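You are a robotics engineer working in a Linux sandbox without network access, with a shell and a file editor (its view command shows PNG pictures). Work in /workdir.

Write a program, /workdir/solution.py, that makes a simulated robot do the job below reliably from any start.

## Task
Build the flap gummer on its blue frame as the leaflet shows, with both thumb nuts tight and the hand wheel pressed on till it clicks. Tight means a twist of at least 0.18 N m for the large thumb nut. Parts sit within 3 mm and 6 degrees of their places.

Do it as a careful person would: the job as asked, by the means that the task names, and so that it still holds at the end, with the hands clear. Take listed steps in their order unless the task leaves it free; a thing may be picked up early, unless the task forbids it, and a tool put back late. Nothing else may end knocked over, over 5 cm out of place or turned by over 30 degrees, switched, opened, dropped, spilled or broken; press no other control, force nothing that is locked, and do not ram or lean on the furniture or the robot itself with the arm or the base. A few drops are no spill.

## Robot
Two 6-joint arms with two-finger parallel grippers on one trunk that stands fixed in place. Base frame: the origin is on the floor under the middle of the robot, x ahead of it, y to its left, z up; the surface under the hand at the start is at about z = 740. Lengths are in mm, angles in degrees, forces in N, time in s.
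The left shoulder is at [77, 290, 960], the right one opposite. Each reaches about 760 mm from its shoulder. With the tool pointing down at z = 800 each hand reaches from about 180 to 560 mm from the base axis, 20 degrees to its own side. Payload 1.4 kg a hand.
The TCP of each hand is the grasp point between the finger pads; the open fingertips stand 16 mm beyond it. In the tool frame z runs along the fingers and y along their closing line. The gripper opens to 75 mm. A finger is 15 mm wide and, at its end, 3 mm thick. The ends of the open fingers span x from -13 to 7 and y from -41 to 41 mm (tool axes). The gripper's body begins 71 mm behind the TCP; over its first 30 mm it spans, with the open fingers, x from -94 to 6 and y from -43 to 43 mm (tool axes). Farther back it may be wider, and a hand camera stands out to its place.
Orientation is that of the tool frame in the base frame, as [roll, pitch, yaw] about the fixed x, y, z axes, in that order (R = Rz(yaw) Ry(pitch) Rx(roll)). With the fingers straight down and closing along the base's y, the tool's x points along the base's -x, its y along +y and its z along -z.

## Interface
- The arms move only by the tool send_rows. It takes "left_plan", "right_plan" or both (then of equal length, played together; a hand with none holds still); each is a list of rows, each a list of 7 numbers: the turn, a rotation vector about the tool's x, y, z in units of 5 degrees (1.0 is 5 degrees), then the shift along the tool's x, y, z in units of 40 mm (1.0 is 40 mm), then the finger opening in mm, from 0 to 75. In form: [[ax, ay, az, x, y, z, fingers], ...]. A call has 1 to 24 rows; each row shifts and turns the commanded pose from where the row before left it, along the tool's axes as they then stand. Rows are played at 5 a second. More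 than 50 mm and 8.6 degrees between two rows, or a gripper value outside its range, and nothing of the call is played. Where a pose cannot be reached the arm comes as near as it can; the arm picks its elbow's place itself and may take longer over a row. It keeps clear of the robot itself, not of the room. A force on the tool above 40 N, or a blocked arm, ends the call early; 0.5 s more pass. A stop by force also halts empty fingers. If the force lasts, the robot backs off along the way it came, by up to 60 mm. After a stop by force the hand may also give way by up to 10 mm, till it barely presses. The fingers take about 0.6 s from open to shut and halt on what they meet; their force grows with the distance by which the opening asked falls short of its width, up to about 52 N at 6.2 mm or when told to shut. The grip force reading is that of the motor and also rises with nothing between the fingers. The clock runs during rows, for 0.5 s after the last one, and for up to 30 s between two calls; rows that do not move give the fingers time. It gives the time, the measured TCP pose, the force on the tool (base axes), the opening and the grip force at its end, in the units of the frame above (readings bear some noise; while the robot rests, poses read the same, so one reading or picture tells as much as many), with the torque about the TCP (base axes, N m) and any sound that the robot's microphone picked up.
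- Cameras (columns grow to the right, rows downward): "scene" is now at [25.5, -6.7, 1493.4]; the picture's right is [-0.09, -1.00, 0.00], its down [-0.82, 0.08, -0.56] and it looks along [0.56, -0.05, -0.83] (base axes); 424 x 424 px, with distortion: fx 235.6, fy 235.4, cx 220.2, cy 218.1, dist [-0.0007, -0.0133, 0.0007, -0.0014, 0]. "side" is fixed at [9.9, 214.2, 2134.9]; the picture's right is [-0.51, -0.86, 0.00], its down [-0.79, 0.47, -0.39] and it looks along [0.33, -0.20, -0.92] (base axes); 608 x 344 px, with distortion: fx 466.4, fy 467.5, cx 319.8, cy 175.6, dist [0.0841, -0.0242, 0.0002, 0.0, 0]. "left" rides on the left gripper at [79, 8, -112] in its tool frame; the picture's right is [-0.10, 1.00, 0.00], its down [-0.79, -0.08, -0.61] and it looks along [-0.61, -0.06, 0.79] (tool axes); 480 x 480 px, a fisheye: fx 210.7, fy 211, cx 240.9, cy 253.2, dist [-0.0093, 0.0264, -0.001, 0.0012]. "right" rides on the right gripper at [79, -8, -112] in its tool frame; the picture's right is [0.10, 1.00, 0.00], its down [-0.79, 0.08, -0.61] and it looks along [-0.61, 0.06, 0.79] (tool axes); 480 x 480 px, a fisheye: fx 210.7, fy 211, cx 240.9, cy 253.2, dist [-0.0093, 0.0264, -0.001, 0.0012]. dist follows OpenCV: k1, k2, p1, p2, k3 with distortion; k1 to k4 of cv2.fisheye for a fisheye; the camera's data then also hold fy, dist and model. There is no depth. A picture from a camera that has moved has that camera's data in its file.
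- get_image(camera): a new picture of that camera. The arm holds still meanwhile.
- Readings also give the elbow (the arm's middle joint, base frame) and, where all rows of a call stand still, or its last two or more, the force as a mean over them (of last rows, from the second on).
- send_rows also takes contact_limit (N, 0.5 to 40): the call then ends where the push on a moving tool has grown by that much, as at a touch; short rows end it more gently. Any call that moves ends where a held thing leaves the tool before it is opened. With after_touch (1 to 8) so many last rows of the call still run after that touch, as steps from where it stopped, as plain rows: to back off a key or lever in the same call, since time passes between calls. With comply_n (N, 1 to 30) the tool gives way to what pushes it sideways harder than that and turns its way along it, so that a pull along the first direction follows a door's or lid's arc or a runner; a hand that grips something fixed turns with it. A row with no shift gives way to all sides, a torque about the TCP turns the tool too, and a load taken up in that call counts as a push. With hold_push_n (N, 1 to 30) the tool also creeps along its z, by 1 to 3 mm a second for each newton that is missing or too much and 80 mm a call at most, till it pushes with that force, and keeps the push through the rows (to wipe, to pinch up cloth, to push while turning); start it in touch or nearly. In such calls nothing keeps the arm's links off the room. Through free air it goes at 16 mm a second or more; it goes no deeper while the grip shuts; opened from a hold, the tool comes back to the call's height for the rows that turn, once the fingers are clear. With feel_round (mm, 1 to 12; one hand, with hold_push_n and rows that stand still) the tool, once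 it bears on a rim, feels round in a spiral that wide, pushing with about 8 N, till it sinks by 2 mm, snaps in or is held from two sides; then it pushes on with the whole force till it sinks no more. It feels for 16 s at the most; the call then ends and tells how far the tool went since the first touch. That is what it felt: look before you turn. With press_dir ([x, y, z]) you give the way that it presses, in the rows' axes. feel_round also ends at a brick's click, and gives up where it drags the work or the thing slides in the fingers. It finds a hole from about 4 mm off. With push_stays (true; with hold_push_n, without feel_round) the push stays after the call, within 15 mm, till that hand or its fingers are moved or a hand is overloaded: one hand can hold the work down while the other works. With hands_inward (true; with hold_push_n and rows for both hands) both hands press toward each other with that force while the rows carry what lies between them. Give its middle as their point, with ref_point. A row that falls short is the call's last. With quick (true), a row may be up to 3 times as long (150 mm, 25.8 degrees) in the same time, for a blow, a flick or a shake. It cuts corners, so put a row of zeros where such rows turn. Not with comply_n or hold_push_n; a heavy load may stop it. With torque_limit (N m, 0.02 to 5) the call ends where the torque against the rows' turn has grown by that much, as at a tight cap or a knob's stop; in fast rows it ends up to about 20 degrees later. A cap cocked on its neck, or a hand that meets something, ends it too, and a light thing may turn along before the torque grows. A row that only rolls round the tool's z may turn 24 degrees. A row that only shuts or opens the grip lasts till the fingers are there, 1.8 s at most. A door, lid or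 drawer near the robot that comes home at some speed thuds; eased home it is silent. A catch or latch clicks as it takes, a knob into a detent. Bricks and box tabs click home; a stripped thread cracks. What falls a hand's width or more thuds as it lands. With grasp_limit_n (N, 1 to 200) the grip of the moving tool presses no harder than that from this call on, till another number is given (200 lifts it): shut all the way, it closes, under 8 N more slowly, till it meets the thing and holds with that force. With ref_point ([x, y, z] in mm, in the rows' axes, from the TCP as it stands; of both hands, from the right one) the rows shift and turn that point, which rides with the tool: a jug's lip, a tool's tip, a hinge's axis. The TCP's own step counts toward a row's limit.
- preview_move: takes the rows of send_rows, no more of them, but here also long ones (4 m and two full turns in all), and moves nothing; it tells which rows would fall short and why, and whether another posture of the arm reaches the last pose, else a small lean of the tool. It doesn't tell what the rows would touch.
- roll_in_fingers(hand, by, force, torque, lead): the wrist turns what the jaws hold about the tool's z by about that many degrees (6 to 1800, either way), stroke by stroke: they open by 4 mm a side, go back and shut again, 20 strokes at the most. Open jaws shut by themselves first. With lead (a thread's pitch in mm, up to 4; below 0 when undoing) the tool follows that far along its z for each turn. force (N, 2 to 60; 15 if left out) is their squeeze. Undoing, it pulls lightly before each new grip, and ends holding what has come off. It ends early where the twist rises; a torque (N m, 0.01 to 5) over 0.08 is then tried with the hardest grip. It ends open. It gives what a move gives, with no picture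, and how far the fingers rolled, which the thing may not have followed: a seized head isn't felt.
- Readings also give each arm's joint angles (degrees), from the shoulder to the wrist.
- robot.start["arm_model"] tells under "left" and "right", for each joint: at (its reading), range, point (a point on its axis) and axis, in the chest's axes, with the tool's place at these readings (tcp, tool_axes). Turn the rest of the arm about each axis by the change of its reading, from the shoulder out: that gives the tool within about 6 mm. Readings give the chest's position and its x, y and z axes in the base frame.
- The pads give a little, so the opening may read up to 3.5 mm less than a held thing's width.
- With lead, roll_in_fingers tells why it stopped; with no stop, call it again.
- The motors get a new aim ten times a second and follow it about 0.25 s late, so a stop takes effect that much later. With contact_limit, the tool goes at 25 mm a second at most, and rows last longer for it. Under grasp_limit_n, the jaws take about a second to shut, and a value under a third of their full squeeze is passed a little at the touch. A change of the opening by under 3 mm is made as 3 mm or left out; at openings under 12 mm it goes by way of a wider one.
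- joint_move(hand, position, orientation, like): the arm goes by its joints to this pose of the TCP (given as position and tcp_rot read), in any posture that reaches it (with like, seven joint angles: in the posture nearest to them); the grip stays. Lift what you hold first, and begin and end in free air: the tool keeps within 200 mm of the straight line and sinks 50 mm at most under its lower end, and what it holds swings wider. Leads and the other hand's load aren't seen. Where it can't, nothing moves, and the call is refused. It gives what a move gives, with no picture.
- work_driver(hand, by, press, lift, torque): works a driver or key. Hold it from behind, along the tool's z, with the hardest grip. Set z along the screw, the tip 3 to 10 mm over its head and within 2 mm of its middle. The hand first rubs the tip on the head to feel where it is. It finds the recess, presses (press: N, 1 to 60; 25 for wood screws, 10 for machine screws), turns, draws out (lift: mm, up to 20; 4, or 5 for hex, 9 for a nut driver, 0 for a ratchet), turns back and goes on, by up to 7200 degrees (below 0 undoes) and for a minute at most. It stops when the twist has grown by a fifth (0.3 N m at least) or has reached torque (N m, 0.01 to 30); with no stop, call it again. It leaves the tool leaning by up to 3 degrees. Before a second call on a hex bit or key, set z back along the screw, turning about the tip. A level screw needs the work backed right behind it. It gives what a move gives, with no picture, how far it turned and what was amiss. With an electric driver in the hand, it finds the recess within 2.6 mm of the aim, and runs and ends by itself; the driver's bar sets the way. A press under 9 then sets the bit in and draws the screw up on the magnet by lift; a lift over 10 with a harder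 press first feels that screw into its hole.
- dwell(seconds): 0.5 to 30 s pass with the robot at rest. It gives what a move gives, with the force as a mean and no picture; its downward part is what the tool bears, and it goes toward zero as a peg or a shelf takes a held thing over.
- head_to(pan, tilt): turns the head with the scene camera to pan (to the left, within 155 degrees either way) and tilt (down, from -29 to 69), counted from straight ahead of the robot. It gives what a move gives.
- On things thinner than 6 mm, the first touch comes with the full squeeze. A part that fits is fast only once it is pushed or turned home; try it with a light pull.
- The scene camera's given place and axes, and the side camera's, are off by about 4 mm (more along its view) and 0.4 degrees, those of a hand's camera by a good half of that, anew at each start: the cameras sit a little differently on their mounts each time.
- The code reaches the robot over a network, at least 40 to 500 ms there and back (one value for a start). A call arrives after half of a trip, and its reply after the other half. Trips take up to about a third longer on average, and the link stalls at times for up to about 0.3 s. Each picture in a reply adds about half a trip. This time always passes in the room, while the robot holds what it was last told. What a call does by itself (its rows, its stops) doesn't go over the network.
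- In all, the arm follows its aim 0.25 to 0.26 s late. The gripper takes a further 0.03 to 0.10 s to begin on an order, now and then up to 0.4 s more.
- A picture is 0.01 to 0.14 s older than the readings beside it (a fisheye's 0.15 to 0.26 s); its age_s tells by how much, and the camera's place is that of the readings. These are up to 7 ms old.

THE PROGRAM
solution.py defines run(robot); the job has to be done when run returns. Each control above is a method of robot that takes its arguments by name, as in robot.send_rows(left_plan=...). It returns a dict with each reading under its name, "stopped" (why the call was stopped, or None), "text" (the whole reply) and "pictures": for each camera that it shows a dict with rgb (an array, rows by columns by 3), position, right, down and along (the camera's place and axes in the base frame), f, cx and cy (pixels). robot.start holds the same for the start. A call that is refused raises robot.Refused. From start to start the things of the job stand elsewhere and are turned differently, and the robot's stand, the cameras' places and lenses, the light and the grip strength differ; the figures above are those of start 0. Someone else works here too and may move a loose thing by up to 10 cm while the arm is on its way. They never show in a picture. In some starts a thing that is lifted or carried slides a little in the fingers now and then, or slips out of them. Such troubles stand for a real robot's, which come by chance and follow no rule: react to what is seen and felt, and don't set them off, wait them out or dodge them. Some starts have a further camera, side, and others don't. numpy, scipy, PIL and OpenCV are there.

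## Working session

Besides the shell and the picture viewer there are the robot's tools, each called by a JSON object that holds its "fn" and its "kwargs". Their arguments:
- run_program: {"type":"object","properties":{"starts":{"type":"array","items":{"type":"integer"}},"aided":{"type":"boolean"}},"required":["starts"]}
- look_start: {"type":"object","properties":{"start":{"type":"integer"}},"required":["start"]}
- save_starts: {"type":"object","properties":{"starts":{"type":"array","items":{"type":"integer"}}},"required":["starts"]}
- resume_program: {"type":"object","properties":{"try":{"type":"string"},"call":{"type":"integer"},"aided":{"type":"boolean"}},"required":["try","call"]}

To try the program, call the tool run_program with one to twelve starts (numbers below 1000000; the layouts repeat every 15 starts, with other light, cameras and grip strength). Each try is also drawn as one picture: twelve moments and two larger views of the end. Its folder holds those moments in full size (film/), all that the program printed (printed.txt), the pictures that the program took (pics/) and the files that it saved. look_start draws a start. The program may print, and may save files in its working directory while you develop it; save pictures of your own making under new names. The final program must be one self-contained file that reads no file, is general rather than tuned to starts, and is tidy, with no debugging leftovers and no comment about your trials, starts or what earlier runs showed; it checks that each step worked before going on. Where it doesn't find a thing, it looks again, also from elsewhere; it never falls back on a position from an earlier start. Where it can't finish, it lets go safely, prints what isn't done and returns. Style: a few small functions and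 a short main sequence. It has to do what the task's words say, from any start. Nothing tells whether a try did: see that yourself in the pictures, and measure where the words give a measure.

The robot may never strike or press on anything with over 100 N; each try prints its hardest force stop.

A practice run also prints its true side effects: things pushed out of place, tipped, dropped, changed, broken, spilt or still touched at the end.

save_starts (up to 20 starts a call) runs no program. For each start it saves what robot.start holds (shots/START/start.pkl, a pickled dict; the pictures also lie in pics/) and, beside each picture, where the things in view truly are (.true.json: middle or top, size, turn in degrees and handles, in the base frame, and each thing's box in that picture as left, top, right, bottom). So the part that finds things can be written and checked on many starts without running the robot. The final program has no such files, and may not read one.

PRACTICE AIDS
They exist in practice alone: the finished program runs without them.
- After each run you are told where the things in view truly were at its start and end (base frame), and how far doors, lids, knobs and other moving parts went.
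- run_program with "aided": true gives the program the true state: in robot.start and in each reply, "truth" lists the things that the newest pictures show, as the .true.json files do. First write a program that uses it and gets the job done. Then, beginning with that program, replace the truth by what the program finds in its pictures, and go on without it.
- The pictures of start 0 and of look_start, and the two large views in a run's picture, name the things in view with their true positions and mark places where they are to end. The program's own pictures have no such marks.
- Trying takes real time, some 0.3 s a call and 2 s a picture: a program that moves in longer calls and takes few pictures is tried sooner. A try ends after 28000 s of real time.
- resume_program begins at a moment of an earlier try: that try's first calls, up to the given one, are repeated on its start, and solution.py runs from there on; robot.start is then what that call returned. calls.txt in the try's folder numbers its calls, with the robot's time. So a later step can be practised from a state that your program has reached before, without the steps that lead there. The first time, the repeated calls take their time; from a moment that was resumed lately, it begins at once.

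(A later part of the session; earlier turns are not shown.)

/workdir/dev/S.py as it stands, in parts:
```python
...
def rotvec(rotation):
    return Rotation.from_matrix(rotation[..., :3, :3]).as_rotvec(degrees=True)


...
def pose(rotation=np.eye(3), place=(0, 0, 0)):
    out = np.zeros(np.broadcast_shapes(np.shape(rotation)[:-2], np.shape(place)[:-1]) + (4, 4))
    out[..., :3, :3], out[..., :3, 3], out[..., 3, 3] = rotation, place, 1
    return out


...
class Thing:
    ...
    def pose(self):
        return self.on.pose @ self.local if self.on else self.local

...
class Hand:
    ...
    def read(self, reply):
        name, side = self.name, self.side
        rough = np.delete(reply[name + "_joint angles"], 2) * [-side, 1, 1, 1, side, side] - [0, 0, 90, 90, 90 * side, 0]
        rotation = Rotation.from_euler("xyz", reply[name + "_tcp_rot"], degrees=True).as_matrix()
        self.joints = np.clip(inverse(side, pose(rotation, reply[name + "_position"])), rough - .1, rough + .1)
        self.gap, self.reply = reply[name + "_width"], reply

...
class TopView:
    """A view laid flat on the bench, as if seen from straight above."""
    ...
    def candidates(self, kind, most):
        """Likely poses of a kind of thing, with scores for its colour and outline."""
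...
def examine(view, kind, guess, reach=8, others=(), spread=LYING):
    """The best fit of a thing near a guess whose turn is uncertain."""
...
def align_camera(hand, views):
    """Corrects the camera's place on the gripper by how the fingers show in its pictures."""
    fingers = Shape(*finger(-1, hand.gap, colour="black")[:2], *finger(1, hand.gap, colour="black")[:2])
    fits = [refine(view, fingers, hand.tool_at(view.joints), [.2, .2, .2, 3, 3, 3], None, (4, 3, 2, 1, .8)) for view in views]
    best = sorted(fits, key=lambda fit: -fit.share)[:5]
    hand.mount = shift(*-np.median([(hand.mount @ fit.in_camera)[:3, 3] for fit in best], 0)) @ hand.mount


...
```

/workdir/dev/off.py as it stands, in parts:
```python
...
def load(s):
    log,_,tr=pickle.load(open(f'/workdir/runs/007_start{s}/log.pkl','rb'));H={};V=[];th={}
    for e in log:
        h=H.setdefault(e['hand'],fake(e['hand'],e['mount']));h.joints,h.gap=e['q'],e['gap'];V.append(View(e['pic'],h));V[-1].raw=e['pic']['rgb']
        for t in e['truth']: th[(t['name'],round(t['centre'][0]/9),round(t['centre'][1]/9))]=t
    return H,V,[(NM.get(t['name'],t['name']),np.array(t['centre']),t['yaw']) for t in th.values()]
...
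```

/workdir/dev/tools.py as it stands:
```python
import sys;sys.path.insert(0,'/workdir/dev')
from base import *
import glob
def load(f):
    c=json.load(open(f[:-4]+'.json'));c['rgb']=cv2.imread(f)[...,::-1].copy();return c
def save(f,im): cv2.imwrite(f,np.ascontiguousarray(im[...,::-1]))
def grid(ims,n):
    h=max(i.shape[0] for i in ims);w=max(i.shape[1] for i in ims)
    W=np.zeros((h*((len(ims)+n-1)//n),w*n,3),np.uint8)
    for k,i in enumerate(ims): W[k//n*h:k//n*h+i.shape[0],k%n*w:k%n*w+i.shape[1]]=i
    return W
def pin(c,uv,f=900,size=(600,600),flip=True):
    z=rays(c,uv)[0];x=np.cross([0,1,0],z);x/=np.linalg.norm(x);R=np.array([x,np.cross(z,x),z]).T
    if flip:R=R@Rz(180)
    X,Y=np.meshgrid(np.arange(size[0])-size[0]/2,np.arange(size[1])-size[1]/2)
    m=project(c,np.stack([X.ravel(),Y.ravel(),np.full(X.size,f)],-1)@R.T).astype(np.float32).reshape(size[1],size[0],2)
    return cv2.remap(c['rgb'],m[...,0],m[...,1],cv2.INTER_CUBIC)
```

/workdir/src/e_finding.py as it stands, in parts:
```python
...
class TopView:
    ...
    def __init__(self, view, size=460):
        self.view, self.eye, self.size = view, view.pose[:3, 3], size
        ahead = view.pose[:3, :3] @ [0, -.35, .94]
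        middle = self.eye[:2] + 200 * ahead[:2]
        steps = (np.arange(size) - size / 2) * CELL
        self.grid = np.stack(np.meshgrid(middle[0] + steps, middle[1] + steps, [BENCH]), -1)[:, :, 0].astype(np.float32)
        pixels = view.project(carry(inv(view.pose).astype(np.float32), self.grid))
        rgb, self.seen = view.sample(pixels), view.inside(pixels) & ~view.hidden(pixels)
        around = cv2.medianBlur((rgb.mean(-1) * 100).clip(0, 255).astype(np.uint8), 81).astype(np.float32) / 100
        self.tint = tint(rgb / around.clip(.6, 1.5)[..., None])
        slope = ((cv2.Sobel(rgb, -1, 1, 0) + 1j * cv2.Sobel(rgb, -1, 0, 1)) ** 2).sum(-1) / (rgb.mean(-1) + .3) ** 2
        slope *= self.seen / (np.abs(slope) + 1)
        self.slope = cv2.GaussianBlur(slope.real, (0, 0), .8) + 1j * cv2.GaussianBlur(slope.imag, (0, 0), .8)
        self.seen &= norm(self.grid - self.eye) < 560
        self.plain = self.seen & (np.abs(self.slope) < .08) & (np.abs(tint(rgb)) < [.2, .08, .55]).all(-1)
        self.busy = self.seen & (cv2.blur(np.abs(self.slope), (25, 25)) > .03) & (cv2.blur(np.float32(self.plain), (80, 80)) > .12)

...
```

```bash
cd /workdir; cat src/g_handling.py dev/xrun.py dev/x3.py dev/x1.py dev/t_survey.py dev/sv.sh dev/mk.sh
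```

```text
# ---------------------------------------------------------------- handling parts

class Work:
    """The robot's hands and what is known about the bench."""

    def __init__(self, robot):
        self.hands, self.things = [Hand(robot, "left"), Hand(robot, "right")], []

    @property
    def frame(self):
        return self.things[0]

    def besides(self, *things):
        return [thing for thing in self.things if thing not in things]


def parked(hand):
    return np.array([60 * hand.side, -25, 15, -10, 0, 0.0])


def lifted(tool, height):
    return shift(z=height - tool[2, 3]) @ tool


def travel(work, hand, goal):
    """Takes a hand up, over everything and down to a pose, once the other hand is out of the way."""
    for other in work.hands:
        if other is not hand and np.abs(other.joints - parked(other)).max() > 8 and not other.force.any():
            cross(work, other, other.tool_at(parked(other)))
    cross(work, hand, goal)


def cross(work, hand, goal):
    start, load = hand.pose, carry(hand.held.local, hand.held.shape.points[::9]) if hand.held else np.zeros((1, 3))
    for height in max(start[2, 3], goal[2, 3]) + np.arange(0, 260, 20):
        over = np.linspace(*(hand.nearest(lifted(tool, height)) for tool in (start, goal)), 24)
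        points = np.hstack([hand.hull(over, max(hand.gap, hand.opening)), carry(hand.tool_at(over), load)])
        if clearance(points, work.besides(hand.held)).min() > 18 and points[..., 2].min() > BENCH + 50:
            break
    hand.glide([*hand.way(start, lifted(start, height)), *over, *hand.way(lifted(goal, height), goal)])
    hand.jump(hand.aim)


def track(work, view, thing, spread, reach=0, guess=None):
    """Fits a thing in a view near where it is thought to be."""
    kind, others = KINDS[thing.kind], work.besides(thing)
    guess, start = thing.pose if guess is None else guess, thing.pose
    spread = np.where([not "roller" in thing.kind, 1, kind.period, 1, 1, 1], spread, .01)
    try:
        if reach:
            guess = start = slide(view, thing.shape, guess, reach, others)[0]
        return refine(view, thing.shape, guess, spread, others, start=start)
    except Trouble:
        return Fit(view, guess, 0, None)


def see_frame(work, view, reach=0):
    frame = work.frame
    fit = track(work, view, frame, [1, 1, 3, 5, 5, 4], reach, levelled("frame", frame.pose))
    if fit.share < .3:
        raise Trouble("the frame is not where it was")
    frame.put(fit.pose)


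def see_held(work, view):
    """Measures how the held part lies in the fingers, which leave it free only along their pads."""
    hand, part = view.hand, view.hand.held
    closing = np.abs(part.local[1, :3])
    fit = track(work, view, part, np.r_[.7 + 3 * closing, 3 - 2.6 * closing])
    if fit.share < .25:
        raise Trouble(f"the {part.kind} is not in the fingers as it was")
    part.put(fit.pose, hand)


def pick(work, part, leg):
    hand, grasp = leg.hand, leg.grasp
    approach = inv(part.pose) @ leg.source @ grasp.tool
    hand.opening = 75
    travel(work, hand, shift(z=75) @ part.pose @ approach)
    fit = track(work, hand.look(), part, [1, 1, 6, 8, 8, 3], 14)
    if fit.share < .3:
        raise Trouble(f"the {part.kind} is not where it was")
    part.put(fit.pose)
    goal = pose((levelled(part.kind, part.pose) @ approach)[:3, :3], (part.pose @ approach)[:3, 3])
    hand.opening = next((gap for gap in range(75, int(leg.opening), -8)
                         if clearance(carry(goal, finger_points(gap)), work.besides(part)) > 10), leg.opening)
    hand.move(goal, .4)
    hand.settle(goal, goal[:3, 3], np.array([2, 2, 2, 1.5, 1.5, 1.2]), tries=3)
    off = difference(hand.pose, goal) * [0, 1, 0, 1, 0, 1]
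    hand.grip(0)
    if abs(hand.gap - grasp.width + 1) > 3.5:
        raise Trouble(f"the fingers did not get the {part.kind}")
    hand.held = part
    part.put(hand.pose @ nudge(off) @ inv(grasp.tool), hand)
    hand.move(shift(z=35) @ hand.pose, .6)


def holding(hand, where):
    """The tool's pose that brings the held part to where."""
    return where @ inv(hand.held.local)


def let_go(hand, on=None, play=5, rise=40):
    part, hand.held = hand.held, None
    part.put(part.pose, on)
    hand.grip(min(75, hand.gap + 2 * play))
    hand.move(shift(z=rise) @ hand.pose, .5, False)


def set_down(work, hand, where):
    part = hand.held
    travel(work, hand, holding(hand, shift(z=30) @ where))
    see_held(work, hand.look())
    hand.move(holding(hand, shift(z=-2) @ where), .3, False)
    let_go(hand, play=8)
    part.put(levelled(part.kind, part.pose))


def lower(hand, goal, free=True):
    """Goes to a pose in short stages, each of which makes up for the error of the one before."""
    for stage in line(hand.pose, goal, 24):
        hand.move(stage, .3, free)


def enter(work, hand, seat, gate):
    """Lines the held part up over the mouth of a fit and lowers it in; tries to either side if it catches."""
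    part = hand.held

    def at(height, aside=0):
        return work.frame.pose @ shift(aside, 0, height - seat[2, 3]) @ seat

    def height():
        return (inv(work.frame.pose) @ part.pose)[2, 3]

    turns = min(1.5, 45 / part.shape.radius)
    for aside in (0, 0, .8, -.8, 1.6, -1.6):
        lower(hand, holding(hand, at(gate + 7)))
        for _ in range(2):
            view = hand.look()
            see_held(work, view)
            see_frame(work, view)
            before = hand.joints
            hand.settle(holding(hand, at(gate, aside)), at(gate)[:3, 3], np.array([1.2, 1.2, turns, .5, .5, .5]), dip=True)
            if np.abs(hand.joints - before).max() < .5:
                break
        hand.dip(part.place, height() - gate + 10)
        if height() < max(gate - 4, seat[2, 3] + 2.2):
            return
    raise Trouble(f"the {part.kind} does not go in")


def mount(work, hand, seat):
    """Lowers the held part to its seat and lets go of it."""
    part, frame = hand.held, work.frame
    gates, level = KINDS[part.kind].gates, seat[2, 3]
    travel(work, hand, holding(hand, frame.pose @ shift(z=gates[0] + 30 - level) @ seat))
    view = hand.look()
    see_held(work, view)
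    see_frame(work, view, 12)
    for gate in gates:
        enter(work, hand, seat, gate)
    lower(hand, holding(hand, frame.pose @ shift(z=-4) @ seat), False)
    if (inv(frame.pose) @ part.pose)[2, 3] > level + 2.5:
        raise Trouble(f"the {part.kind} sticks on its way down")
    let_go(hand, frame, 3.5, gates[0] + 15 - level)
    part.put(frame.pose @ seat, frame)


def seated(work, hand, part):
    """Looks whether a part sits at its seat."""
    view = hand.look()
    see_frame(work, view)
    fit = track(work, view, part, [2, 2, 2, 2, 2, 2])
    off = difference(part.pose, fit.pose)
    return fit.share > .25 and norm(off[:3]) < 5 and norm(off[3:]) < 2.8


def spots(work, part):
    """Free places on the bench at which a part may be set down."""
    grid = np.mgrid[200:640:20, -640:641:20].reshape(2, -1).T
    points = np.vstack([carry(thing.pose, thing.shape.points[::5]) for thing in work.besides(part)])[:, :2]
    room = np.minimum(cKDTree(points).query(grid)[0], work.room(grid)) - part.shape.radius
    found = []
    while len(found) < 30 and room.max() > 18:
        reach = np.min([norm(grid - hand.shoulder[:2]) for hand in work.hands], 0)
        found.append(grid[np.where(room > 18, np.minimum(room, 40) - np.abs(reach - 380) / 8, -np.inf).argmax()])
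        room[norm(grid - found[-1]) < 50] = 0
    yaws = np.arange(0, KINDS[part.kind].period or 1, 30)
    return [on_bench(x, y, yaw) @ shift(z=-part.shape.low[2]) for x, y in found for yaw in yaws]


def plan(work, part, seat):
    """The legs that take a part to its seat, straight or by way of one or two free places."""
    hands, kind, others = work.hands, part.kind, work.besides(part)
    askew = [0] if "roller" in kind or not KINDS[kind].period else [0, -15, 15, -30, 30, -42, 42]
    source = Station(hands, kind, part.pose @ pose(about("z", askew)), others, askew=askew)
    goal = Station(hands, kind, work.frame.pose @ seat, others, KINDS[kind].gates[0] + 12 - seat[2, 3], 3, -2)
    routes = [route(source, goal)]
    if routes[0][0] > 20 and "roller" not in kind and (free := spots(work, part)):
        between = Station(hands, kind, free, others)
        routes += [route(source, between, goal)]
        routes += [route(source, between, between, goal)] if routes[1][0] > 32 else []
    return min(routes, key=lambda item: item[0])


# ======== development wrapper: logging, checkpoints, resume
import pickle,os,time,glob,sys
np.set_printoptions(precision=1,suppress=True,linewidth=200)
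START=int(os.getcwd().split('start')[-1].split('_')[0])
class Proxy:
    def __init__(s,robot): s.r,s.start,s.Refused,s.n,s.t=robot,robot.start,robot.Refused,0,robot.start['time']
    def __getattr__(s,name):
        def call(**k):
            r=getattr(s.r,name)(**k);s.n+=1;s.t=r.get('time',s.t)
            extra=[l for l in r['text'].split('\n') if not l.startswith(('time','left_','right_','chest','head','right joints','left joints','left camera','right camera')) and name!='get_image']
            if extra: log('   !',name,' | '.join(extra)[:400])
            if r.get('truth') and name=='get_image': s.truth=r['truth']
            dump(('call',s.n,name,{a:b for a,b in k.items()},{a:b for a,b in r.items() if a not in('pictures','truth','text')}))
            return r
        return call
LOG=open('log.txt','w');DUMP=open('dump.pkl','wb');PX=None
def log(*a): print(f'[{PX.n:4d} {PX.t:6.1f}]',*a,file=LOG,flush=True)
def dump(x): pickle.dump(x,DUMP);DUMP.flush()
def logged(name,show=lambda r,*a,**k:''):
    f=globals()[name]
    def g(*a,**k):
        try: r=f(*a,**k)
        except Trouble as e: log(name,'TROUBLE',e);raise
        log(name,show(r,*a,**k));return r
    globals()[name]=g
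NM={'gummer frame':'frame','bearing block':'block','brass gumming roller':'brass roller','red pressure roller':'red roller','paste trough':'trough','wiper bar':'wiper','feed table':'table','guide fence':'fence','cap plate':'cap','rubber buffer':'buffer','large thumb nut':'nut','hand wheel':'wheel'}
def true_rel(kind,where):
    T=getattr(PX,'truth',None)
    if not isinstance(T,list): return ''
    F=[t for t in T if NM.get(t['name'])=='frame'];c=[t for t in T if NM.get(t['name'])==kind and norm(t['centre']-where[:3,3])<50]
    if not F or not c: return ''
    t=min(c,key=lambda t:norm(t['centre']-where[:3,3]));p=carry(inv(on_bench(*F[0]['centre'][:2],F[0]['yaw'])@shift(0,-.85)),t['centre'])[0]
    return f"TRUE {p[:2]} foot {t['foot_top_z'][0]-740:.0f} tilt {t['tilt']}"
_track=track
def track(work,view,thing,spread,reach=0,guess=None):
    before=thing.pose;f=_track(work,view,thing,spread,reach,guess);h=view.hand
    rel=inv(work.frame.pose)@f.pose
    log('   fit',thing.kind,'%.2f'%f.share,'moved',difference(before,f.pose),('in frame',np.r_[rotvec(alike(thing.kind,rel,np.eye(4))),rel[:3,3]]) if thing.on else '',true_rel(thing.kind,f.pose) if thing.on else '')
    dump(('fit',PX.n,h.name,view.joints,h.gap,h.offsets,h.mount,thing.kind,before,f.pose,f.share,np.array(spread),[(t.kind,t.pose) for t in work.besides(thing)]));return f
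_settle=Hand.settle
def settle(h,goal,place,spread,dip=False,tries=6):
    n=PX.n;_settle(h,goal,place,spread,dip,tries);here=carry(h.pose@inv(goal),place)[0];e=np.r_[rotvec(goal@inv(h.pose)),place-here]
    if dip: J=h.slopes(h.joints,here)[1];e=e-J*e[5]/J[5]
    log('   settle',PX.n-n,'calls, left',e,'sag',h.sag,'slack',h.slack)
Hand.settle=settle
_dip=Hand.dip
def dip(h,place,depth):
    z=h.pose[2,3];_dip(h,place,depth);log('   dip %.1f went %.1f'%(depth,z-h.pose[2,3]),'F',h.reply[h.name+'_force'])
Hand.dip=dip
_grip=Hand.grip
def grip(h,o): _grip(h,o);log('   grip',o,'->',h.gap,h.reply[h.name+'_grip_force'],'z %.1f'%h.pose[2,3],'F',h.reply[h.name+'_force'])
Hand.grip=grip
def showleg(l): return f"{l.hand.name} w{l.grasp.width} tilt{np.degrees(np.arccos(-l.grasp.tool[2,2])):.0f} c{l.grasp.cost:.1f} {l.source[:2,3]}->{l.target[:2,3]} q{l.hand.joints_for(l.source@l.grasp.tool).round()} q{l.hand.joints_for(l.target@l.grasp.tool).round()}"
logged('plan',lambda r,w,p,s:f'{p.kind} {r[0]:.1f} '+' || '.join(map(showleg,r[1])))
logged('lower',lambda r,h,g,*a:f'off {difference(g,h.pose)}')
for n_ in('pick','set_down','mount','enter'): logged(n_)
logged('seated',lambda r,*a:r)
def checkpoint(work,tag):
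    r=[h.robot for h in work.hands]
    for h in work.hands: h.robot=None
    state=dict(hands=[{k:v for k,v in h.__dict__.items() if k not in('held','reply')} for h in work.hands],tag=tag,n=PX.n,
               things=[(t.kind,t.local,None if t.on is None else 'frame' if t.on is work.frame else t.on.name) for t in work.things],
               more={k:v for k,v in work.__dict__.items() if k not in('hands','things') and not callable(v)})
    pickle.dump(state,open(f'/workdir/data/ck/{START}_{PX.t:.1f}.pkl','wb'));log('CHECKPOINT',tag)
    for h,x in zip(work.hands,r): h.robot=x
def restore(robot):
    st=pickle.load(open(max((f for f in glob.glob(f'/workdir/data/ck/{START}_*.pkl') if -.1<PX.t-float(f.split('_')[-1][:-4])<.9),key=os.path.getmtime),'rb'));w=Work.__new__(Work);w.hands=[];w.things=[];w.__dict__.update(st['more']);PX.n=st['n']
    for d in st['hands']:
        h=Hand.__new__(Hand);h.sag,h.slack=SAG,SLACK;h.__dict__.update(d);h.robot=robot;h.held=None;h.reply=robot.start;w.hands.append(h)
    for k,local,on in st['things']:
        t=Thing(k,local);w.things.append(t)
        if on: t.on=w.frame if on=='frame' else w.hands[on=='right']
        if on and on!='frame': t.on.held=t
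    return w,st['tag']
def begin(robot):
    global PX
    PX=Proxy(robot)
    if PX.t>0: return restore(PX)
    return Work(PX),None
def patched(work):
    things,cal=pickle.load(open(f'/workdir/data/patched{START}.pkl','rb'));work.things=[Thing(k,p) for k,p in things]+[Thing('mount',on_bench(0,0,0))]
    for h,(o,m) in zip(work.hands,cal): h.offsets,h.mount=o,m;h.jump(parked(h))
def fake_room(work):
    from scipy.spatial import ConvexHull
    if not hasattr(work,'eq'): work.eq=ConvexHull([t.place[:2] for t in work.things]).equations
    work.room=lambda g:-(g@work.eq[:,:2].T+work.eq[:,2]).max(1)+35
def run(robot):
    work,tag=begin(robot)
    if tag is None: patched(work)
    fake_room(work)
    try:
        for i,(kind,seat) in enumerate(STEPS[:12]):
            while not any(t.on is work.frame and norm(t.local[:3,3]-seat[:3,3])<2 for t in work.things):
                checkpoint(work,i)
                part,(cost,legs)=min(((t,plan(work,t,seat)) for t in work.things if t.kind==kind and not t.on),key=lambda x:x[1][0])
                if not legs: print('no plan',kind);break
                leg=legs[0];pick(work,part,leg)
                if len(legs)>1: set_down(work,leg.hand,leg.target)
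                else: mount(work,leg.hand,inv(work.frame.pose)@leg.target);seated(work,leg.hand,part)
        checkpoint(work,'end')
    except Trouble as e: print('TROUBLE',e)
import pickle
SURVEY=[(-55,330,10,-30),(-45,470,40,20),(-25,400,20,-60),(-20,480,40,-10),(-10,330,5,50),(10,480,35,45),(15,330,10,0),(40,470,35,-10),(50,330,10,30),(75,440,30,0),(90,300,5,-20)]
def park(h): h.jump(np.array([60*h.side,-25,15,-10,0,0.]))
def survey_pose(h,az,r,tilt,head):
    a=np.radians(az*h.side);return pose(about('z',(az+head)*h.side)@about('y',-tilt)@DOWN,[60+r*np.cos(a),300*h.side+r*np.sin(a),925])
def run(robot):
    np.set_printoptions(precision=2,suppress=True,linewidth=200)
    H=[Hand(robot,n) for n in('left','right')];log=[];fr=[]
    for h in H:park(h)
    rng=np.random.default_rng(1)
    for h in H:
        for s in SURVEY:
            G=survey_pose(h,*s);q=h.joints_for(G)
            if h.margin(G)<0: print('no',s);continue
            h.play([q,q,q]);r=robot.get_image(camera=h.name)
            log.append(dict(hand=h.name,pic=r['pictures'][h.name],q=h.joints,truth=r['truth'],gap=h.gap,mount=h.mount))
        for r,z,t in((400,900,0),(560,900,30)) if h.side<0 else ((330,900,0),(590,900,45)):
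            G=pose(about('y',-t)@DOWN,[60+r,300*h.side+h.side*(120 if r>500 else 0),z]) if r<500 else survey_pose(h,20,r,t,0)
            q0=h.joints_for(G);h.play([q0]*3);sl=np.array([.5,1.5,1,1.6,1.1,1.1])
            for k in range(14):
                s=rng.choice([-1,1],6)*np.where(np.abs(h.joints-q0)>1,0,1)-np.sign(h.joints-q0)*(np.abs(h.joints-q0)>1)
                aim=h.joints+s*(sl*rng.uniform(.7,1.3)+rng.choice([.2,.5,1.5]));q=h.joints;hold=int(rng.choice([1,3,5]))
                h.play([aim]*hold);q1=h.joints;h.play([q1] if k%2 else [aim]*3);fr.append((h.side,r,hold,k%2,q,aim,q1,h.joints))
        park(h)
    pickle.dump((log,fr,robot.start['truth']),open('log.pkl','wb'))
from off import *
from lay import truth
import sys
for s in map(int,sys.argv[1:]):
    H,V,th=load(s);V=V[:22];hs=list(H.values());t0=time.time();th+=[(NM[t['name']],np.array(t['centre']),t['yaw']) for t in truth(s)]
    for h in hs: align_camera(h,[v for v in V if v.hand is h][:8])
    things=[];f=sightings([TopView(v) for v in V],['frame'],spread=np.array([5,5,10,25,25,20]));seen=add_things(things,f);sh=[round(x.share,2) for x in seen[0][1]]
    calibrate(hs,seen);o1=np.r_[hs[0].offsets,hs[1].offsets];t1=time.time();fs=[round(x[0],2) for x in f]
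    tops=[TopView(v) for v in V];B=Bench(tops,things[0].place)
    for t in tops: t.busy&=B.at(B.top,t.grid)>0
    f=sightings(tops,[k for k in KINDS if k not in('frame','brass roller')],things[:1]);t2=time.time()
    seen+=add_things(things,f);seen+=add_furniture(tops,things);calibrate(hs,seen);B.account_for(things);pickle.dump(B.__dict__,open(f'/workdir/data/bench{s}.pkl','wb'))
    print('brass',np.array([x.share for x in seen[-1][1]]),end=' ');print('start',s,np.array(fs),np.array(sh),np.round([t1-t0,t2-t1,time.time()-t2]),'d',np.abs(np.r_[hs[0].offsets,hs[1].offsets]-o1).max().round(1))
    o=[];E=[]
    for t,fs in seen:
        m=carry(t.pose,t.shape.middle)[0];d=[(norm((x[1]-m)[:2]),x[0],(x[1]-m)[:2],x[2]) for x in th];d=min(d,key=lambda a:a[0]);sup=[x[0] for x in f if x[2] is fs]
        nxt=[x[0] for x in f if x[1]==t.kind and not any(x[2] is y[1] for y in seen) and not any(overlap(Thing(t.kind,x[2][0].pose),u) for u in things)][:1]
        if d[1]==t.kind and d[0]<35:
            E.append(d[2]);P=KINDS[t.kind].period
            if P:
                dy=(np.degrees(np.arctan2(t.pose[1,0],t.pose[0,0]))-d[3]-90*('roller' in t.kind)+P/2)%P-P/2
                if abs(dy)>6: print('   YAW',t.kind,round(dy))
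        elif t.kind not in('nut','wheel','buffer'): print('   BAD',t.kind,m.round(),d[:2],sup)
        if sup and (sup[0]<.35 or (nxt and nxt[0]>.6*sup[0])): o.append(f'{t.kind} {len(fs)} {sup[0]:.2f}/{(nxt or [0])[0]:.2f}')
    print('   n',len(things),'err max',np.abs(E-np.mean(E,0)).max(0).round(),'; '.join(o),flush=True)
    pickle.dump(([(t.kind,t.pose) for t in things],[(h.offsets,h.mount) for h in hs]),open(f'/workdir/data/world{s}.pkl','wb'))
cd /workdir; dev/mk.sh; export OMP_NUM_THREADS=1 OPENBLAS_NUM_THREADS=1; (./py dev/t_survey.py 15 16 17 19 20 > /tmp/s1 2>&1 &  ./py dev/t_survey.py 22 24 26 27 29 > /tmp/s2 2>&1; wait); cat /tmp/s1 /tmp/s2 | sed 's/np.float64//g; s/\([0-9]\.[0-9][0-9]\)[0-9]*/\1/g'
#!/bin/bash
# usage: dev/mk.sh [extra files]  -> solution.py = src/*.py + extra
cd /workdir; cat src/[a-y]_*.py "$@" > solution.py; cat src/[a-y]_*.py > dev/S.py; python3 -m py_compile solution.py
```

View /workdir/start0/pics/000_scene.png

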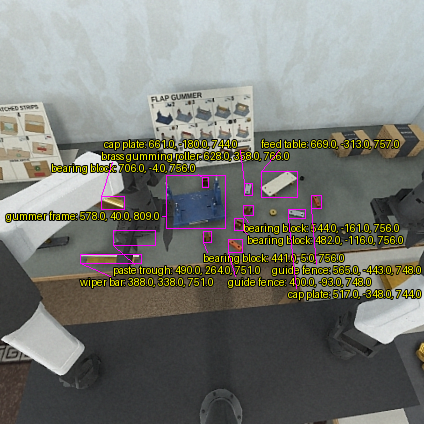

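```bash
cd /workdir; cat dev/off.py dev/lay.py dev/t_mosaic.py dev/lg.sh dev/t_plan.py dev/mkworld.py; ls runs | tr '\n' ' '; ls shots | tr '\n' ' '; df -h /workdir | tail -1; nproc; free -g
```

```text
from S import *
import pickle,time,glob
from tools import save,grid
np.set_printoptions(precision=2,suppress=True,linewidth=200)
NM={'gummer frame':'frame','bearing block':'block','brass gumming roller':'brass roller','red pressure roller':'red roller','paste trough':'trough','wiper bar':'wiper','feed table':'table','guide fence':'fence','cap plate':'cap','rubber buffer':'buffer','large thumb nut':'nut','hand wheel':'wheel'}
def fake(name,mount):
    h=Hand.__new__(Hand);h.name=name;h.side=1 if name=='left' else -1;h.offsets=np.zeros(6);h.mount=mount;return h
def load(s):
    log,_,tr=pickle.load(open(f'/workdir/runs/007_start{s}/log.pkl','rb'));H={};V=[];th={}
    for e in log:
        h=H.setdefault(e['hand'],fake(e['hand'],e['mount']));h.joints,h.gap=e['q'],e['gap'];V.append(View(e['pic'],h));V[-1].raw=e['pic']['rgb']
        for t in e['truth']: th[(t['name'],round(t['centre'][0]/9),round(t['centre'][1]/9))]=t
    return H,V,[(NM.get(t['name'],t['name']),np.array(t['centre']),t['yaw']) for t in th.values()]
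def overlay(view,items,zoom=1,crop=False,size=500):
    im=(255*np.clip(view.rgb*view.white/255,0,1)**.7).astype(np.uint8);E=[]
    for shape,where,others in items:
        try: e=Edges(view,shape,where,others,1500)
        except Trouble: continue
        e.search(3);E.append((e.pixels,e.match(np.zeros(len(e.pixels)),1)[1]))
    lo=np.zeros(2,int)
    if crop and E:
        uv=np.vstack([e[0] for e in E]);lo=np.maximum(uv.min(0)-15,0).astype(int);hi=np.minimum(uv.max(0)+15,479).astype(int);im=im[lo[1]:hi[1],lo[0]:hi[0]];zoom=size/max(hi-lo)
    im=cv2.resize(im,None,fx=zoom,fy=zoom,interpolation=cv2.INTER_CUBIC)
    for uv,w in E:
        for p,k in zip((uv-lo+.5)*zoom-.5,w): cv2.circle(im,(int(p[0]*8),int(p[1]*8)),5,(0,255,0) if k>.2 else (255,0,255),-1,cv2.LINE_AA,3)
    return im[::-1,::-1]
from off import *
import json
def truth(s):
    T={}
    for f in glob.glob(f'/workdir/shots/{s%15}/pics/*.true.json'):
        d=json.load(open(f))
        for t in (d if isinstance(d,list) else d.get('things',d)): T[(t['name'],*np.round(t['centre']))]=t
    return list(T.values())
if __name__=='__main__':
  for s in range(15):
    T=truth(s);f=[t for t in T if t['name']=='gummer frame'][0];c=np.array(f['centre'])
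    print(s,c[:2],f['yaw'],'dL %.0f dR %.0f'%(norm(c[:2]-[60,300]),norm(c[:2]-[60,-300])),len(T),sorted({t['name'] for t in T}-set(NM)))
from off import *
import sys
def setup(s):
    H,V,th=load(s);V=V[:22];things,cal=pickle.load(open(f'/workdir/data/world{s}.pkl','rb'))
    for h,(o,m) in zip(H.values(),cal): h.offsets,h.mount=o,m
    return H,V,[Thing(k,p) for k,p in things]
if __name__=='__main__':
  out=[]
  for s in map(int,sys.argv[1:]):
    H,V,T=setup(s)
    G=np.stack(np.meshgrid(np.arange(900,-150,-3.),np.arange(900,-900,-3.),[BENCH],indexing='ij'),-1)[:,:,0];acc=np.zeros(G.shape);W=np.zeros(G.shape[:2]);P=W*0;N=W*0
    for v in V:
        t=TopView(v);px=v.project(carry(inv(v.pose),G));at=np.float32((G-t.grid[0,0])[...,:2]/CELL);seen=cv2.remap(np.uint8(t.seen),at,None,0)
        w=seen/norm(G-t.eye)**8*1e20;acc+=v.sample(px)*w[...,None];W+=w;P+=cv2.remap(np.uint8(t.plain),at,None,0);N+=seen
    im=np.uint8(np.clip(acc/(W[...,None]+1e-9)*.45,0,1)**.8*255);pl=np.uint8(np.dstack([P/(N+1e-9)*255]*2+[np.where(N>0,P/(N+1e-9)*255,120)]))
    for t in T:
        c=carry(t.pose,t.shape.corners)[:,:2];cv2.polylines(im,[np.int32(cv2.convexHull(np.float32((900-c[:,::-1])/3)))],True,(255,0,255),1)
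    out+=[im,pl]
  from PIL import Image
  Image.fromarray(np.vstack([np.hstack(out[i:i+2]) for i in range(0,len(out),2)])).save('/workdir/v/a.png')
#!/bin/bash
# compact log view: lg.sh run from to
awk -v a=${2:-0} -v b=${3:-99999} '{n=substr($0,2,4)+0} n>=a&&n<=b' /workdir/runs/$1/log.txt | sed -E "s/\('in frame', array\(/@/; s/\)\)//; s/, +/ /g; s/ +/ /g; s/\[ /[/g; s/ \]/]/g; s/-0\. /0 /g; s/\. / /g; s/\.\]/]/g; s/^\[([0-9]+) [0-9.]+\]/\1/" | cut -c1-${W:-170}
from off import *
import sys
from scipy.spatial import ConvexHull
np.set_printoptions(precision=0)
def showleg(l): return f"{l.hand.name[0]} w{l.grasp.width} t{np.degrees(np.arccos(-l.grasp.tool[2,2])):.0f} {l.source[:2,3]}->{l.target[:2,3]} q{l.hand.joints_for(l.source@l.grasp.tool).round()} q{l.hand.joints_for(l.target@l.grasp.tool).round()}"
def mkwork(things):
    w=Work.__new__(Work);w.things=[Thing(k,p) for k,p in things];w.hands=[]
    for n in('left','right'):
        h=fake(n,np.eye(4));h.shoulder=np.array([60,300*h.side,960]);h.held=None;w.hands.append(h)
    eq=ConvexHull([t.place[:2] for t in w.things]).equations;w.room=lambda g:-(g@eq[:,:2].T+eq[:,2]).max(1)+35
    return w
if __name__=='__main__':
  for s in map(int,sys.argv[1:]):
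    w=mkwork(pickle.load(open(f'/workdir/data/patched{s}.pkl','rb'))[0])
    for kind,seat in STEPS:
        if kind=='wheel': continue
        t0=time.time();part,(cost,legs)=min(((t,plan(w,t,seat)) for t in w.things if t.kind==kind and not t.on),key=lambda x:x[1][0])
        print(s,kind,'%.1fs c%.0f'%(time.time()-t0,cost),' || '.join(map(showleg,legs)));part.put(w.frame.pose@seat,w.frame)
# dev: survey result with wrong things replaced by the (aligned) truth
from off import *
from lay import truth
import sys
for s in map(int,sys.argv[1:]):
    things,cal=pickle.load(open(f'/workdir/data/world{s}.pkl','rb'));T=[(NM[t['name']],np.array(t['centre'][:2]),t['yaw']) for t in truth(s)]
    P=[(p[:2,3],min([t for t in T if t[0]==k],key=lambda t:norm(t[1]-p[:2,3]))[1]) for k,p in things if k in('frame','block','fence','table')]
    a,b=(np.array(x)@[1,1j] for x in zip(*P));ok=abs(a-b)<45;a,b=a[ok],b[ok];r=np.vdot(b-b.mean(),a-a.mean());r/=abs(r)
    out=[]
    for k,c,yaw in T:
        z=(c@[1,1j]-b.mean())*r+a.mean();yaw+=np.degrees(np.angle(r))+90*('roller' in k);w=on_bench(z.real,z.imag,yaw)@shift(z=KINDS[k].rest);w=w@shift(*-SHAPES[k].middle[:2])
        m=[p for kk,p in things if kk==k and norm(p[:2,3]-w[:2,3])<(12 if k!='frame' else 30)]
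        if m:
            if KINDS[k].period==360: print('  ',k,difference(w,m[0]).round(1))
            w=m[0]
        else: print(s,'patched',k,w[:2,3].round(),round(yaw),[(p[:2,3].round(),round(np.degrees(np.arctan2(p[1,0],p[0,0])))) for kk,p in things if kk==k and KINDS[k].count==1])
        out.append((k,w))
    out.sort(key=lambda t:t[0]!='frame')
    for k,p in things:
        if k in('nut','wheel','buffer') and all(norm(p[:2,3]-w[:2,3])>20 for _,w in out) and sum(kk==k for kk,_ in out)<KINDS[k].count: out.append((k,p))
    d=dict(out);m=(d['red roller']+d['brass roller'])/2;out+=[('rack',levelled('rack',pose(d['red roller'][:3,:3],m[:3,3]))),('rest',d['table']@shift(z=-14))]
    print(s,len(out),inv(d['red roller'])[:3]@d['brass roller'][:,3],[(k,p[:2,3].round()) for k,p in out if k in('nut','wheel')])
    pickle.dump((out,cal),open(f'/workdir/data/patched{s}.pkl','wb'))
002_start2 003_start9 004_start3 005_start8 005_start9 006_start12 006_start8 007_start15 007_start16 007_start17 007_start19 007_start20 007_start22 007_start24 007_start26 007_start27 007_start29 009_start15 009_start16 009_start19 009_start24 009_start29 010_start15 010_start16 010_start19 010_start29 011_start24 012_start24 013_start24 014_start19 014_start24 014_start29 015_start29 016_start24 016_start29 0 1 10 11 12 13 14 17 19 2 29 3 4 5 6 7 8 9 /dev/vda        252G  2.8G   79G   4% /
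2
               total        used        free      shared  buff/cache   available
Mem:               3           0           3           0           0           3
Swap:              0           0           0
```

```bash
cd /workdir; dev/mk.sh; cat > dev/t_f.py <<'E'
from off import *
import sys
np.set_printoptions(precision=0)
for s in map(int,sys.argv[1:]):
    H,V,th=load(s);V=V[:22];hs=list(H.values())
    for h in hs: align_camera(h,[v for v in V if v.hand is h][:8])
    print(s,[t for t in th if t[0]=='frame'])
    for i,v in enumerate(V):
        t0=time.time();t=TopView(v);o=[]
        for g,sc in t.candidates('frame',2):
            f=examine(v,'frame',g,30,(),np.array([5,5,10,25,25,20]))
            o.append(f'{g[:2,3]} {sc:.2f} -> {f.pose[:3,3]} {rotvec(f.pose)} {f.share:.2f}')
        print(i,t.eye,' | '.join(o),'%.1f'%(time.time()-t0))
E
export OMP_NUM_THREADS=1 OPENBLAS_NUM_THREADS=1; ./py dev/t_f.py 24 > /tmp/a & ./py dev/t_f.py 17 > /tmp/b; wait; cat /tmp/a /tmp/b | sed 's/\. / /g; s/  */ /g'
```

```text
24 [('frame', array([423., 399., 809.]), -45.0)]
0 [ 245 133 1021.] 0.1
1 [270 38 962.] 0.1
2 [ 418 243 1005.] 0.1
3 [403 207 953.] 0.1
4 [ 314 191 1019.] [453 341.] 0.23 -> [457 386 737.] [ 4 8 137.] 0.15 | [355 441.] 0.23 -> [396 431 751.] [ -5 -3 143.] 0.18 0.7
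5 [445 281 972.] [405 469.] 0.31 -> [408 485 748.] [ -2 -3 150.] 0.17 | [474 420.] 0.29 -> [469 469 742.] [ 3 -2 150.] 0.15 0.8
6 [ 291 367 1014.] [481 390.] 0.30 -> [529 409 728.] [ 2 2 -102.] 0.15 | [389 443.] 0.30 -> [411 416 743.] [ -9 5 131.] 0.17 0.8
7 [298 540 972.] [445 500.] 0.20 -> [428 485 735.] [ -5 -5 -125.] 0.17 | [492 445.] 0.19 -> [504 423 734.] [ 1 0 71.] 0.17 0.8
8 [ 250 464 1013.] [426 451.] 0.29 -> [450 433 733.] [ -0 -3 102.] 0.18 | [347 431.] 0.24 -> [344 403 748.] [-1 7 31.] 0.17 0.7
9 [132 601 983.] 0.1
10 [ 26 529 1023.] [362 459.] 0.27 -> [388 422 741.] [-3 -1 42.] 0.30 | [434 469.] 0.18 -> [460 466 758.] [ 5 -3 -43.] 0.25 0.6
11 [ 240 -136 1026.] 0.1
12 [266 -37 965.] [438 334.] 0.19 -> [437 412 761.] [ 2 -2 -46.] 0.53 0.3
13 [ 417 -245 1007.] 0.1
14 [ 396 -208 954.] 0.1
15 [ 315 -188 1023.] 0.1
16 [ 443 -276 978.] [ 307 -628.] 0.25 -> [ 311 -618 723.] [-2 5 -2.] 0.25 0.4
17 [ 289 -365 1015.] [ 335 -700.] 0.29 -> [ 356 -694 765.] [-4 -4 43.] 0.12 | [ 324 -628.] 0.20 -> [ 363 -605 746.] [ 2 -1 31.] 0.21 0.7
18 [ 295 -534 977.] [ 338 -715.] 0.24 -> [ 308 -693 737.] [ 3 4 75.] 0.10 | [ 362 -637.] 0.21 -> [ 363 -609 738.] [ -2 1 -135.] 0.19 0.7
19 [ 252 -462 1016.] [ 307 -697.] 0.26 -> [ 330 -704 768.] [-4 5 39.] 0.17 | [ 298 -778.] 0.20 -> [ 271 -748 727.] [ 3 -1 57.] 0.10 0.6
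20 [ 133 -596 987.] [ 275 -730.] 0.34 -> [ 278 -684 755.] [-1 -3 82.] 0.11 | [ 319 -670.] 0.25 -> [ 297 -688 740.] [-2 -1 70.] 0.11 0.7
21 [ 26 -526 1026.] [ 322 -626.] 0.18 -> [ 275 -631 753.] [ 4 2 68.] 0.20 0.3
17 [('frame', array([ 538., -224., 809.]), 160.0)]
0 [ 243 136 1024.] 0.1
1 [266 37 964.] [ 464 -230.] 0.31 -> [ 504 -224 750.] [ 5 -0 -28.] 0.23 | [ 531 -187.] 0.28 -> [ 539 -237 746.] [ -1 1 159.] 0.55 0.7
2 [ 416 245 1007.] 0.1
3 [400 208 957.] [ 469 -177.] 0.27 -> [ 519 -219 749.] [ 3 -7 -47.] 0.23 | [ 552 -165.] 0.22 -> [ 537 -231 749.] [ -2 1 159.] 0.58 0.7
4 [ 314 190 1024.] 0.1
5 [444 278 978.] 0.1
6 [ 291 367 1018.] 0.1
7 [297 537 977.] 0.1
8 [ 252 462 1014.] 0.1
9 [132 598 987.] 0.1
10 [ 26 529 1024.] 0.1
11 [ 245 -136 1026.] [ 471 -110.] 0.17 -> [ 487 -109 737.] [ -0 -2 119.] 0.17 0.5
12 [266 -38 959.] [ 606 -185.] 0.25 -> [ 579 -184 745.] [ 5 -4 135.] 0.32 | [ 534 -156.] 0.25 -> [ 561 -194 738.] [ -6 -3 148.] 0.36 0.7
13 [ 415 -246 1004.] [ 552 -155.] 0.29 -> [ 591 -123 741.] [ 1 -0 131.] 0.12 | [ 479 -187.] 0.26 -> [ 454 -148 737.] [ 1 3 -90.] 0.10 0.7
14 [ 400 -207 957.] [ 658 -198.] 0.30 -> [ 660 -201 744.] [ 4 -2 92.] 0.15 | [ 567 -162.] 0.29 -> [ 564 -194 740.] [ 1 -1 179.] 0.12 0.8
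15 [ 314 -189 1023.] [ 493 -199.] 0.27 -> [ 485 -163 741.] [ -3 2 106.] 0.13 | [ 524 -276.] 0.21 -> [ 543 -268 752.] [ -2 -6 -15.] 0.14 0.7
16 [ 444 -278 975.] [ 629 -308.] 0.26 -> [ 595 -291 737.] [ 0 1 29.] 0.18 | [ 707 -301.] 0.24 -> [ 705 -275 750.] [-6 5 82.] 0.17 0.7
17 [ 290 -366 1014.] [ 510 -186.] 0.33 -> [ 531 -185 759.] [ -0 -1 120.] 0.16 | [ 585 -187.] 0.28 -> [ 584 -218 733.] [ -3 4 139.] 0.22 0.6
18 [ 298 -540 973.] [ 604 -351.] 0.22 -> [ 654 -289 726.] [ 8 2 74.] 0.19 0.4
19 [ 251 -461 1014.] 0.1
20 [ 129 -595 981.] 0.1
21 [ 22 -528 1021.] 0.1
```

```bash
cd /workdir; python3 - <<'E'
import re
p='src/e_finding.py';s=open(p).read()
s=s.replace(""" & (cv2.blur(np.float32(self.plain), (80, 80)) > .12)""","")
open(p,'w').write(s)
E
dev/mk.sh; export OMP_NUM_THREADS=1 OPENBLAS_NUM_THREADS=1; ./py dev/t_f.py 24 > /tmp/a & ./py dev/t_f.py 17 > /tmp/b; wait; cat /tmp/a /tmp/b | sed 's/\. / /g; s/  */ /g' | awk 'length>40'
```

```text
24 [('frame', array([423., 399., 809.]), -45.0)]
4 [ 314 191 1019.] [456 345.] 0.24 -> [433 353 740.] [ -3 -3 -16.] 0.16 | [360 454.] 0.23 -> [384 452 738.] [ -1 -1 133.] 0.17 0.7
5 [445 281 972.] [437 420.] 0.34 -> [422 408 743.] [ 1 1 -47.] 0.57 | [407 495.] 0.27 -> [402 500 741.] [ 3 -3 152.] 0.19 0.8
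6 [ 291 367 1014.] [402 417.] 0.34 -> [423 402 740.] [ 1 -0 -47.] 0.52 | [459 364.] 0.32 -> [468 403 751.] [ 3 -3 45.] 0.16 0.7
7 [298 540 972.] [450 455.] 0.19 -> [465 428 743.] [ 1 -9 -122.] 0.17 0.4
8 [ 250 464 1013.] [380 447.] 0.31 -> [411 451 751.] [-1 0 43.] 0.21 | [453 425.] 0.24 -> [465 403 745.] [ -6 -7 -127.] 0.20 0.8
10 [ 26 529 1023.] [356 459.] 0.26 -> [384 429 747.] [ 9 -11 -126.] 0.28 | [428 439.] 0.19 -> [428 408 728.] [ 3 -0 132.] 0.36 0.7
12 [266 -37 965.] [438 334.] 0.19 -> [437 412 761.] [ 2 -2 -46.] 0.53 0.4
16 [ 443 -276 978.] [ 323 -657.] 0.25 -> [ 302 -686 721.] [ -6 -3 176.] 0.21 0.4
17 [ 289 -365 1015.] [ 333 -700.] 0.29 -> [ 326 -773 744.] [-9 5 98.] 0.15 | [ 324 -628.] 0.20 -> [ 363 -605 746.] [ 2 -1 31.] 0.21 0.7
18 [ 295 -534 977.] [ 333 -729.] 0.25 -> [ 301 -731 728.] [ 2 -1 28.] 0.08 | [ 351 -657.] 0.22 -> [ 335 -615 739.] [ 0 -1 27.] 0.20 0.8
19 [ 252 -462 1016.] [ 316 -702.] 0.26 -> [ 348 -724 733.] [-12 1 42.] 0.10 | [ 298 -778.] 0.20 -> [ 271 -748 727.] [ 3 -1 57.] 0.10 0.6
20 [ 133 -596 987.] [ 273 -732.] 0.35 -> [ 291 -713 733.] [-4 -0 70.] 0.10 | [ 320 -668.] 0.26 -> [ 307 -647 744.] [-0 -1 66.] 0.10 0.8
21 [ 26 -526 1026.] [ 322 -626.] 0.18 -> [ 275 -631 753.] [ 4 2 68.] 0.20 0.4
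17 [('frame', array([ 538., -224., 809.]), 160.0)]
1 [266 37 964.] [ 525 -210.] 0.36 -> [ 538 -237 747.] [ -1 1 159.] 0.55 | [ 480 -266.] 0.30 -> [ 501 -259 748.] [ 6 -4 -46.] 0.21 0.6
3 [400 208 957.] [ 507 -195.] 0.30 -> [ 537 -231 748.] [ -2 1 159.] 0.58 | [ 437 -172.] 0.22 -> [ 416 -163 734.] [-4 -4 6.] 0.21 0.6
11 [ 245 -136 1026.] [ 443 -101.] 0.18 -> [475 -67 729.] [ -1 -2 102.] 0.16 0.5
12 [266 -38 959.] [ 605 -219.] 0.31 -> [ 557 -201 747.] [ 0 -7 154.] 0.39 | [ 538 -176.] 0.28 -> [ 545 -198 745.] [ -4 -9 158.] 0.59 0.7
13 [ 415 -246 1004.] [ 528 -194.] 0.32 -> [ 552 -210 751.] [ -6 -4 159.] 0.46 | [ 616 -172.] 0.26 -> [ 598 -138 742.] [ 4 -1 139.] 0.14 0.8
14 [ 400 -207 957.] [ 604 -228.] 0.37 -> [ 569 -226 752.] [ 6 -5 164.] 0.21 | [ 703 -248.] 0.32 -> [ 711 -242 764.] [ -0 -4 179.] 0.20 0.7
15 [ 314 -189 1023.] [ 504 -202.] 0.29 -> [ 490 -160 744.] [ 2 -5 110.] 0.12 | [ 524 -276.] 0.21 -> [ 543 -268 752.] [ -2 -6 -15.] 0.14 0.7
16 [ 444 -278 975.] [ 742 -263.] 0.28 -> [ 763 -230 732.] [ 4 -2 -113.] 0.23 | [ 664 -292.] 0.27 -> [ 671 -267 731.] [-2 -0 47.] 0.16 0.8
17 [ 290 -366 1014.] [ 512 -222.] 0.34 -> [ 554 -239 749.] [ -7 3 159.] 0.53 | [ 584 -187.] 0.27 -> [ 555 -238 749.] [ -7 3 159.] 0.53 0.6
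18 [ 298 -540 973.] [ 604 -351.] 0.22 -> [ 654 -289 726.] [ 8 2 74.] 0.19 0.4
```

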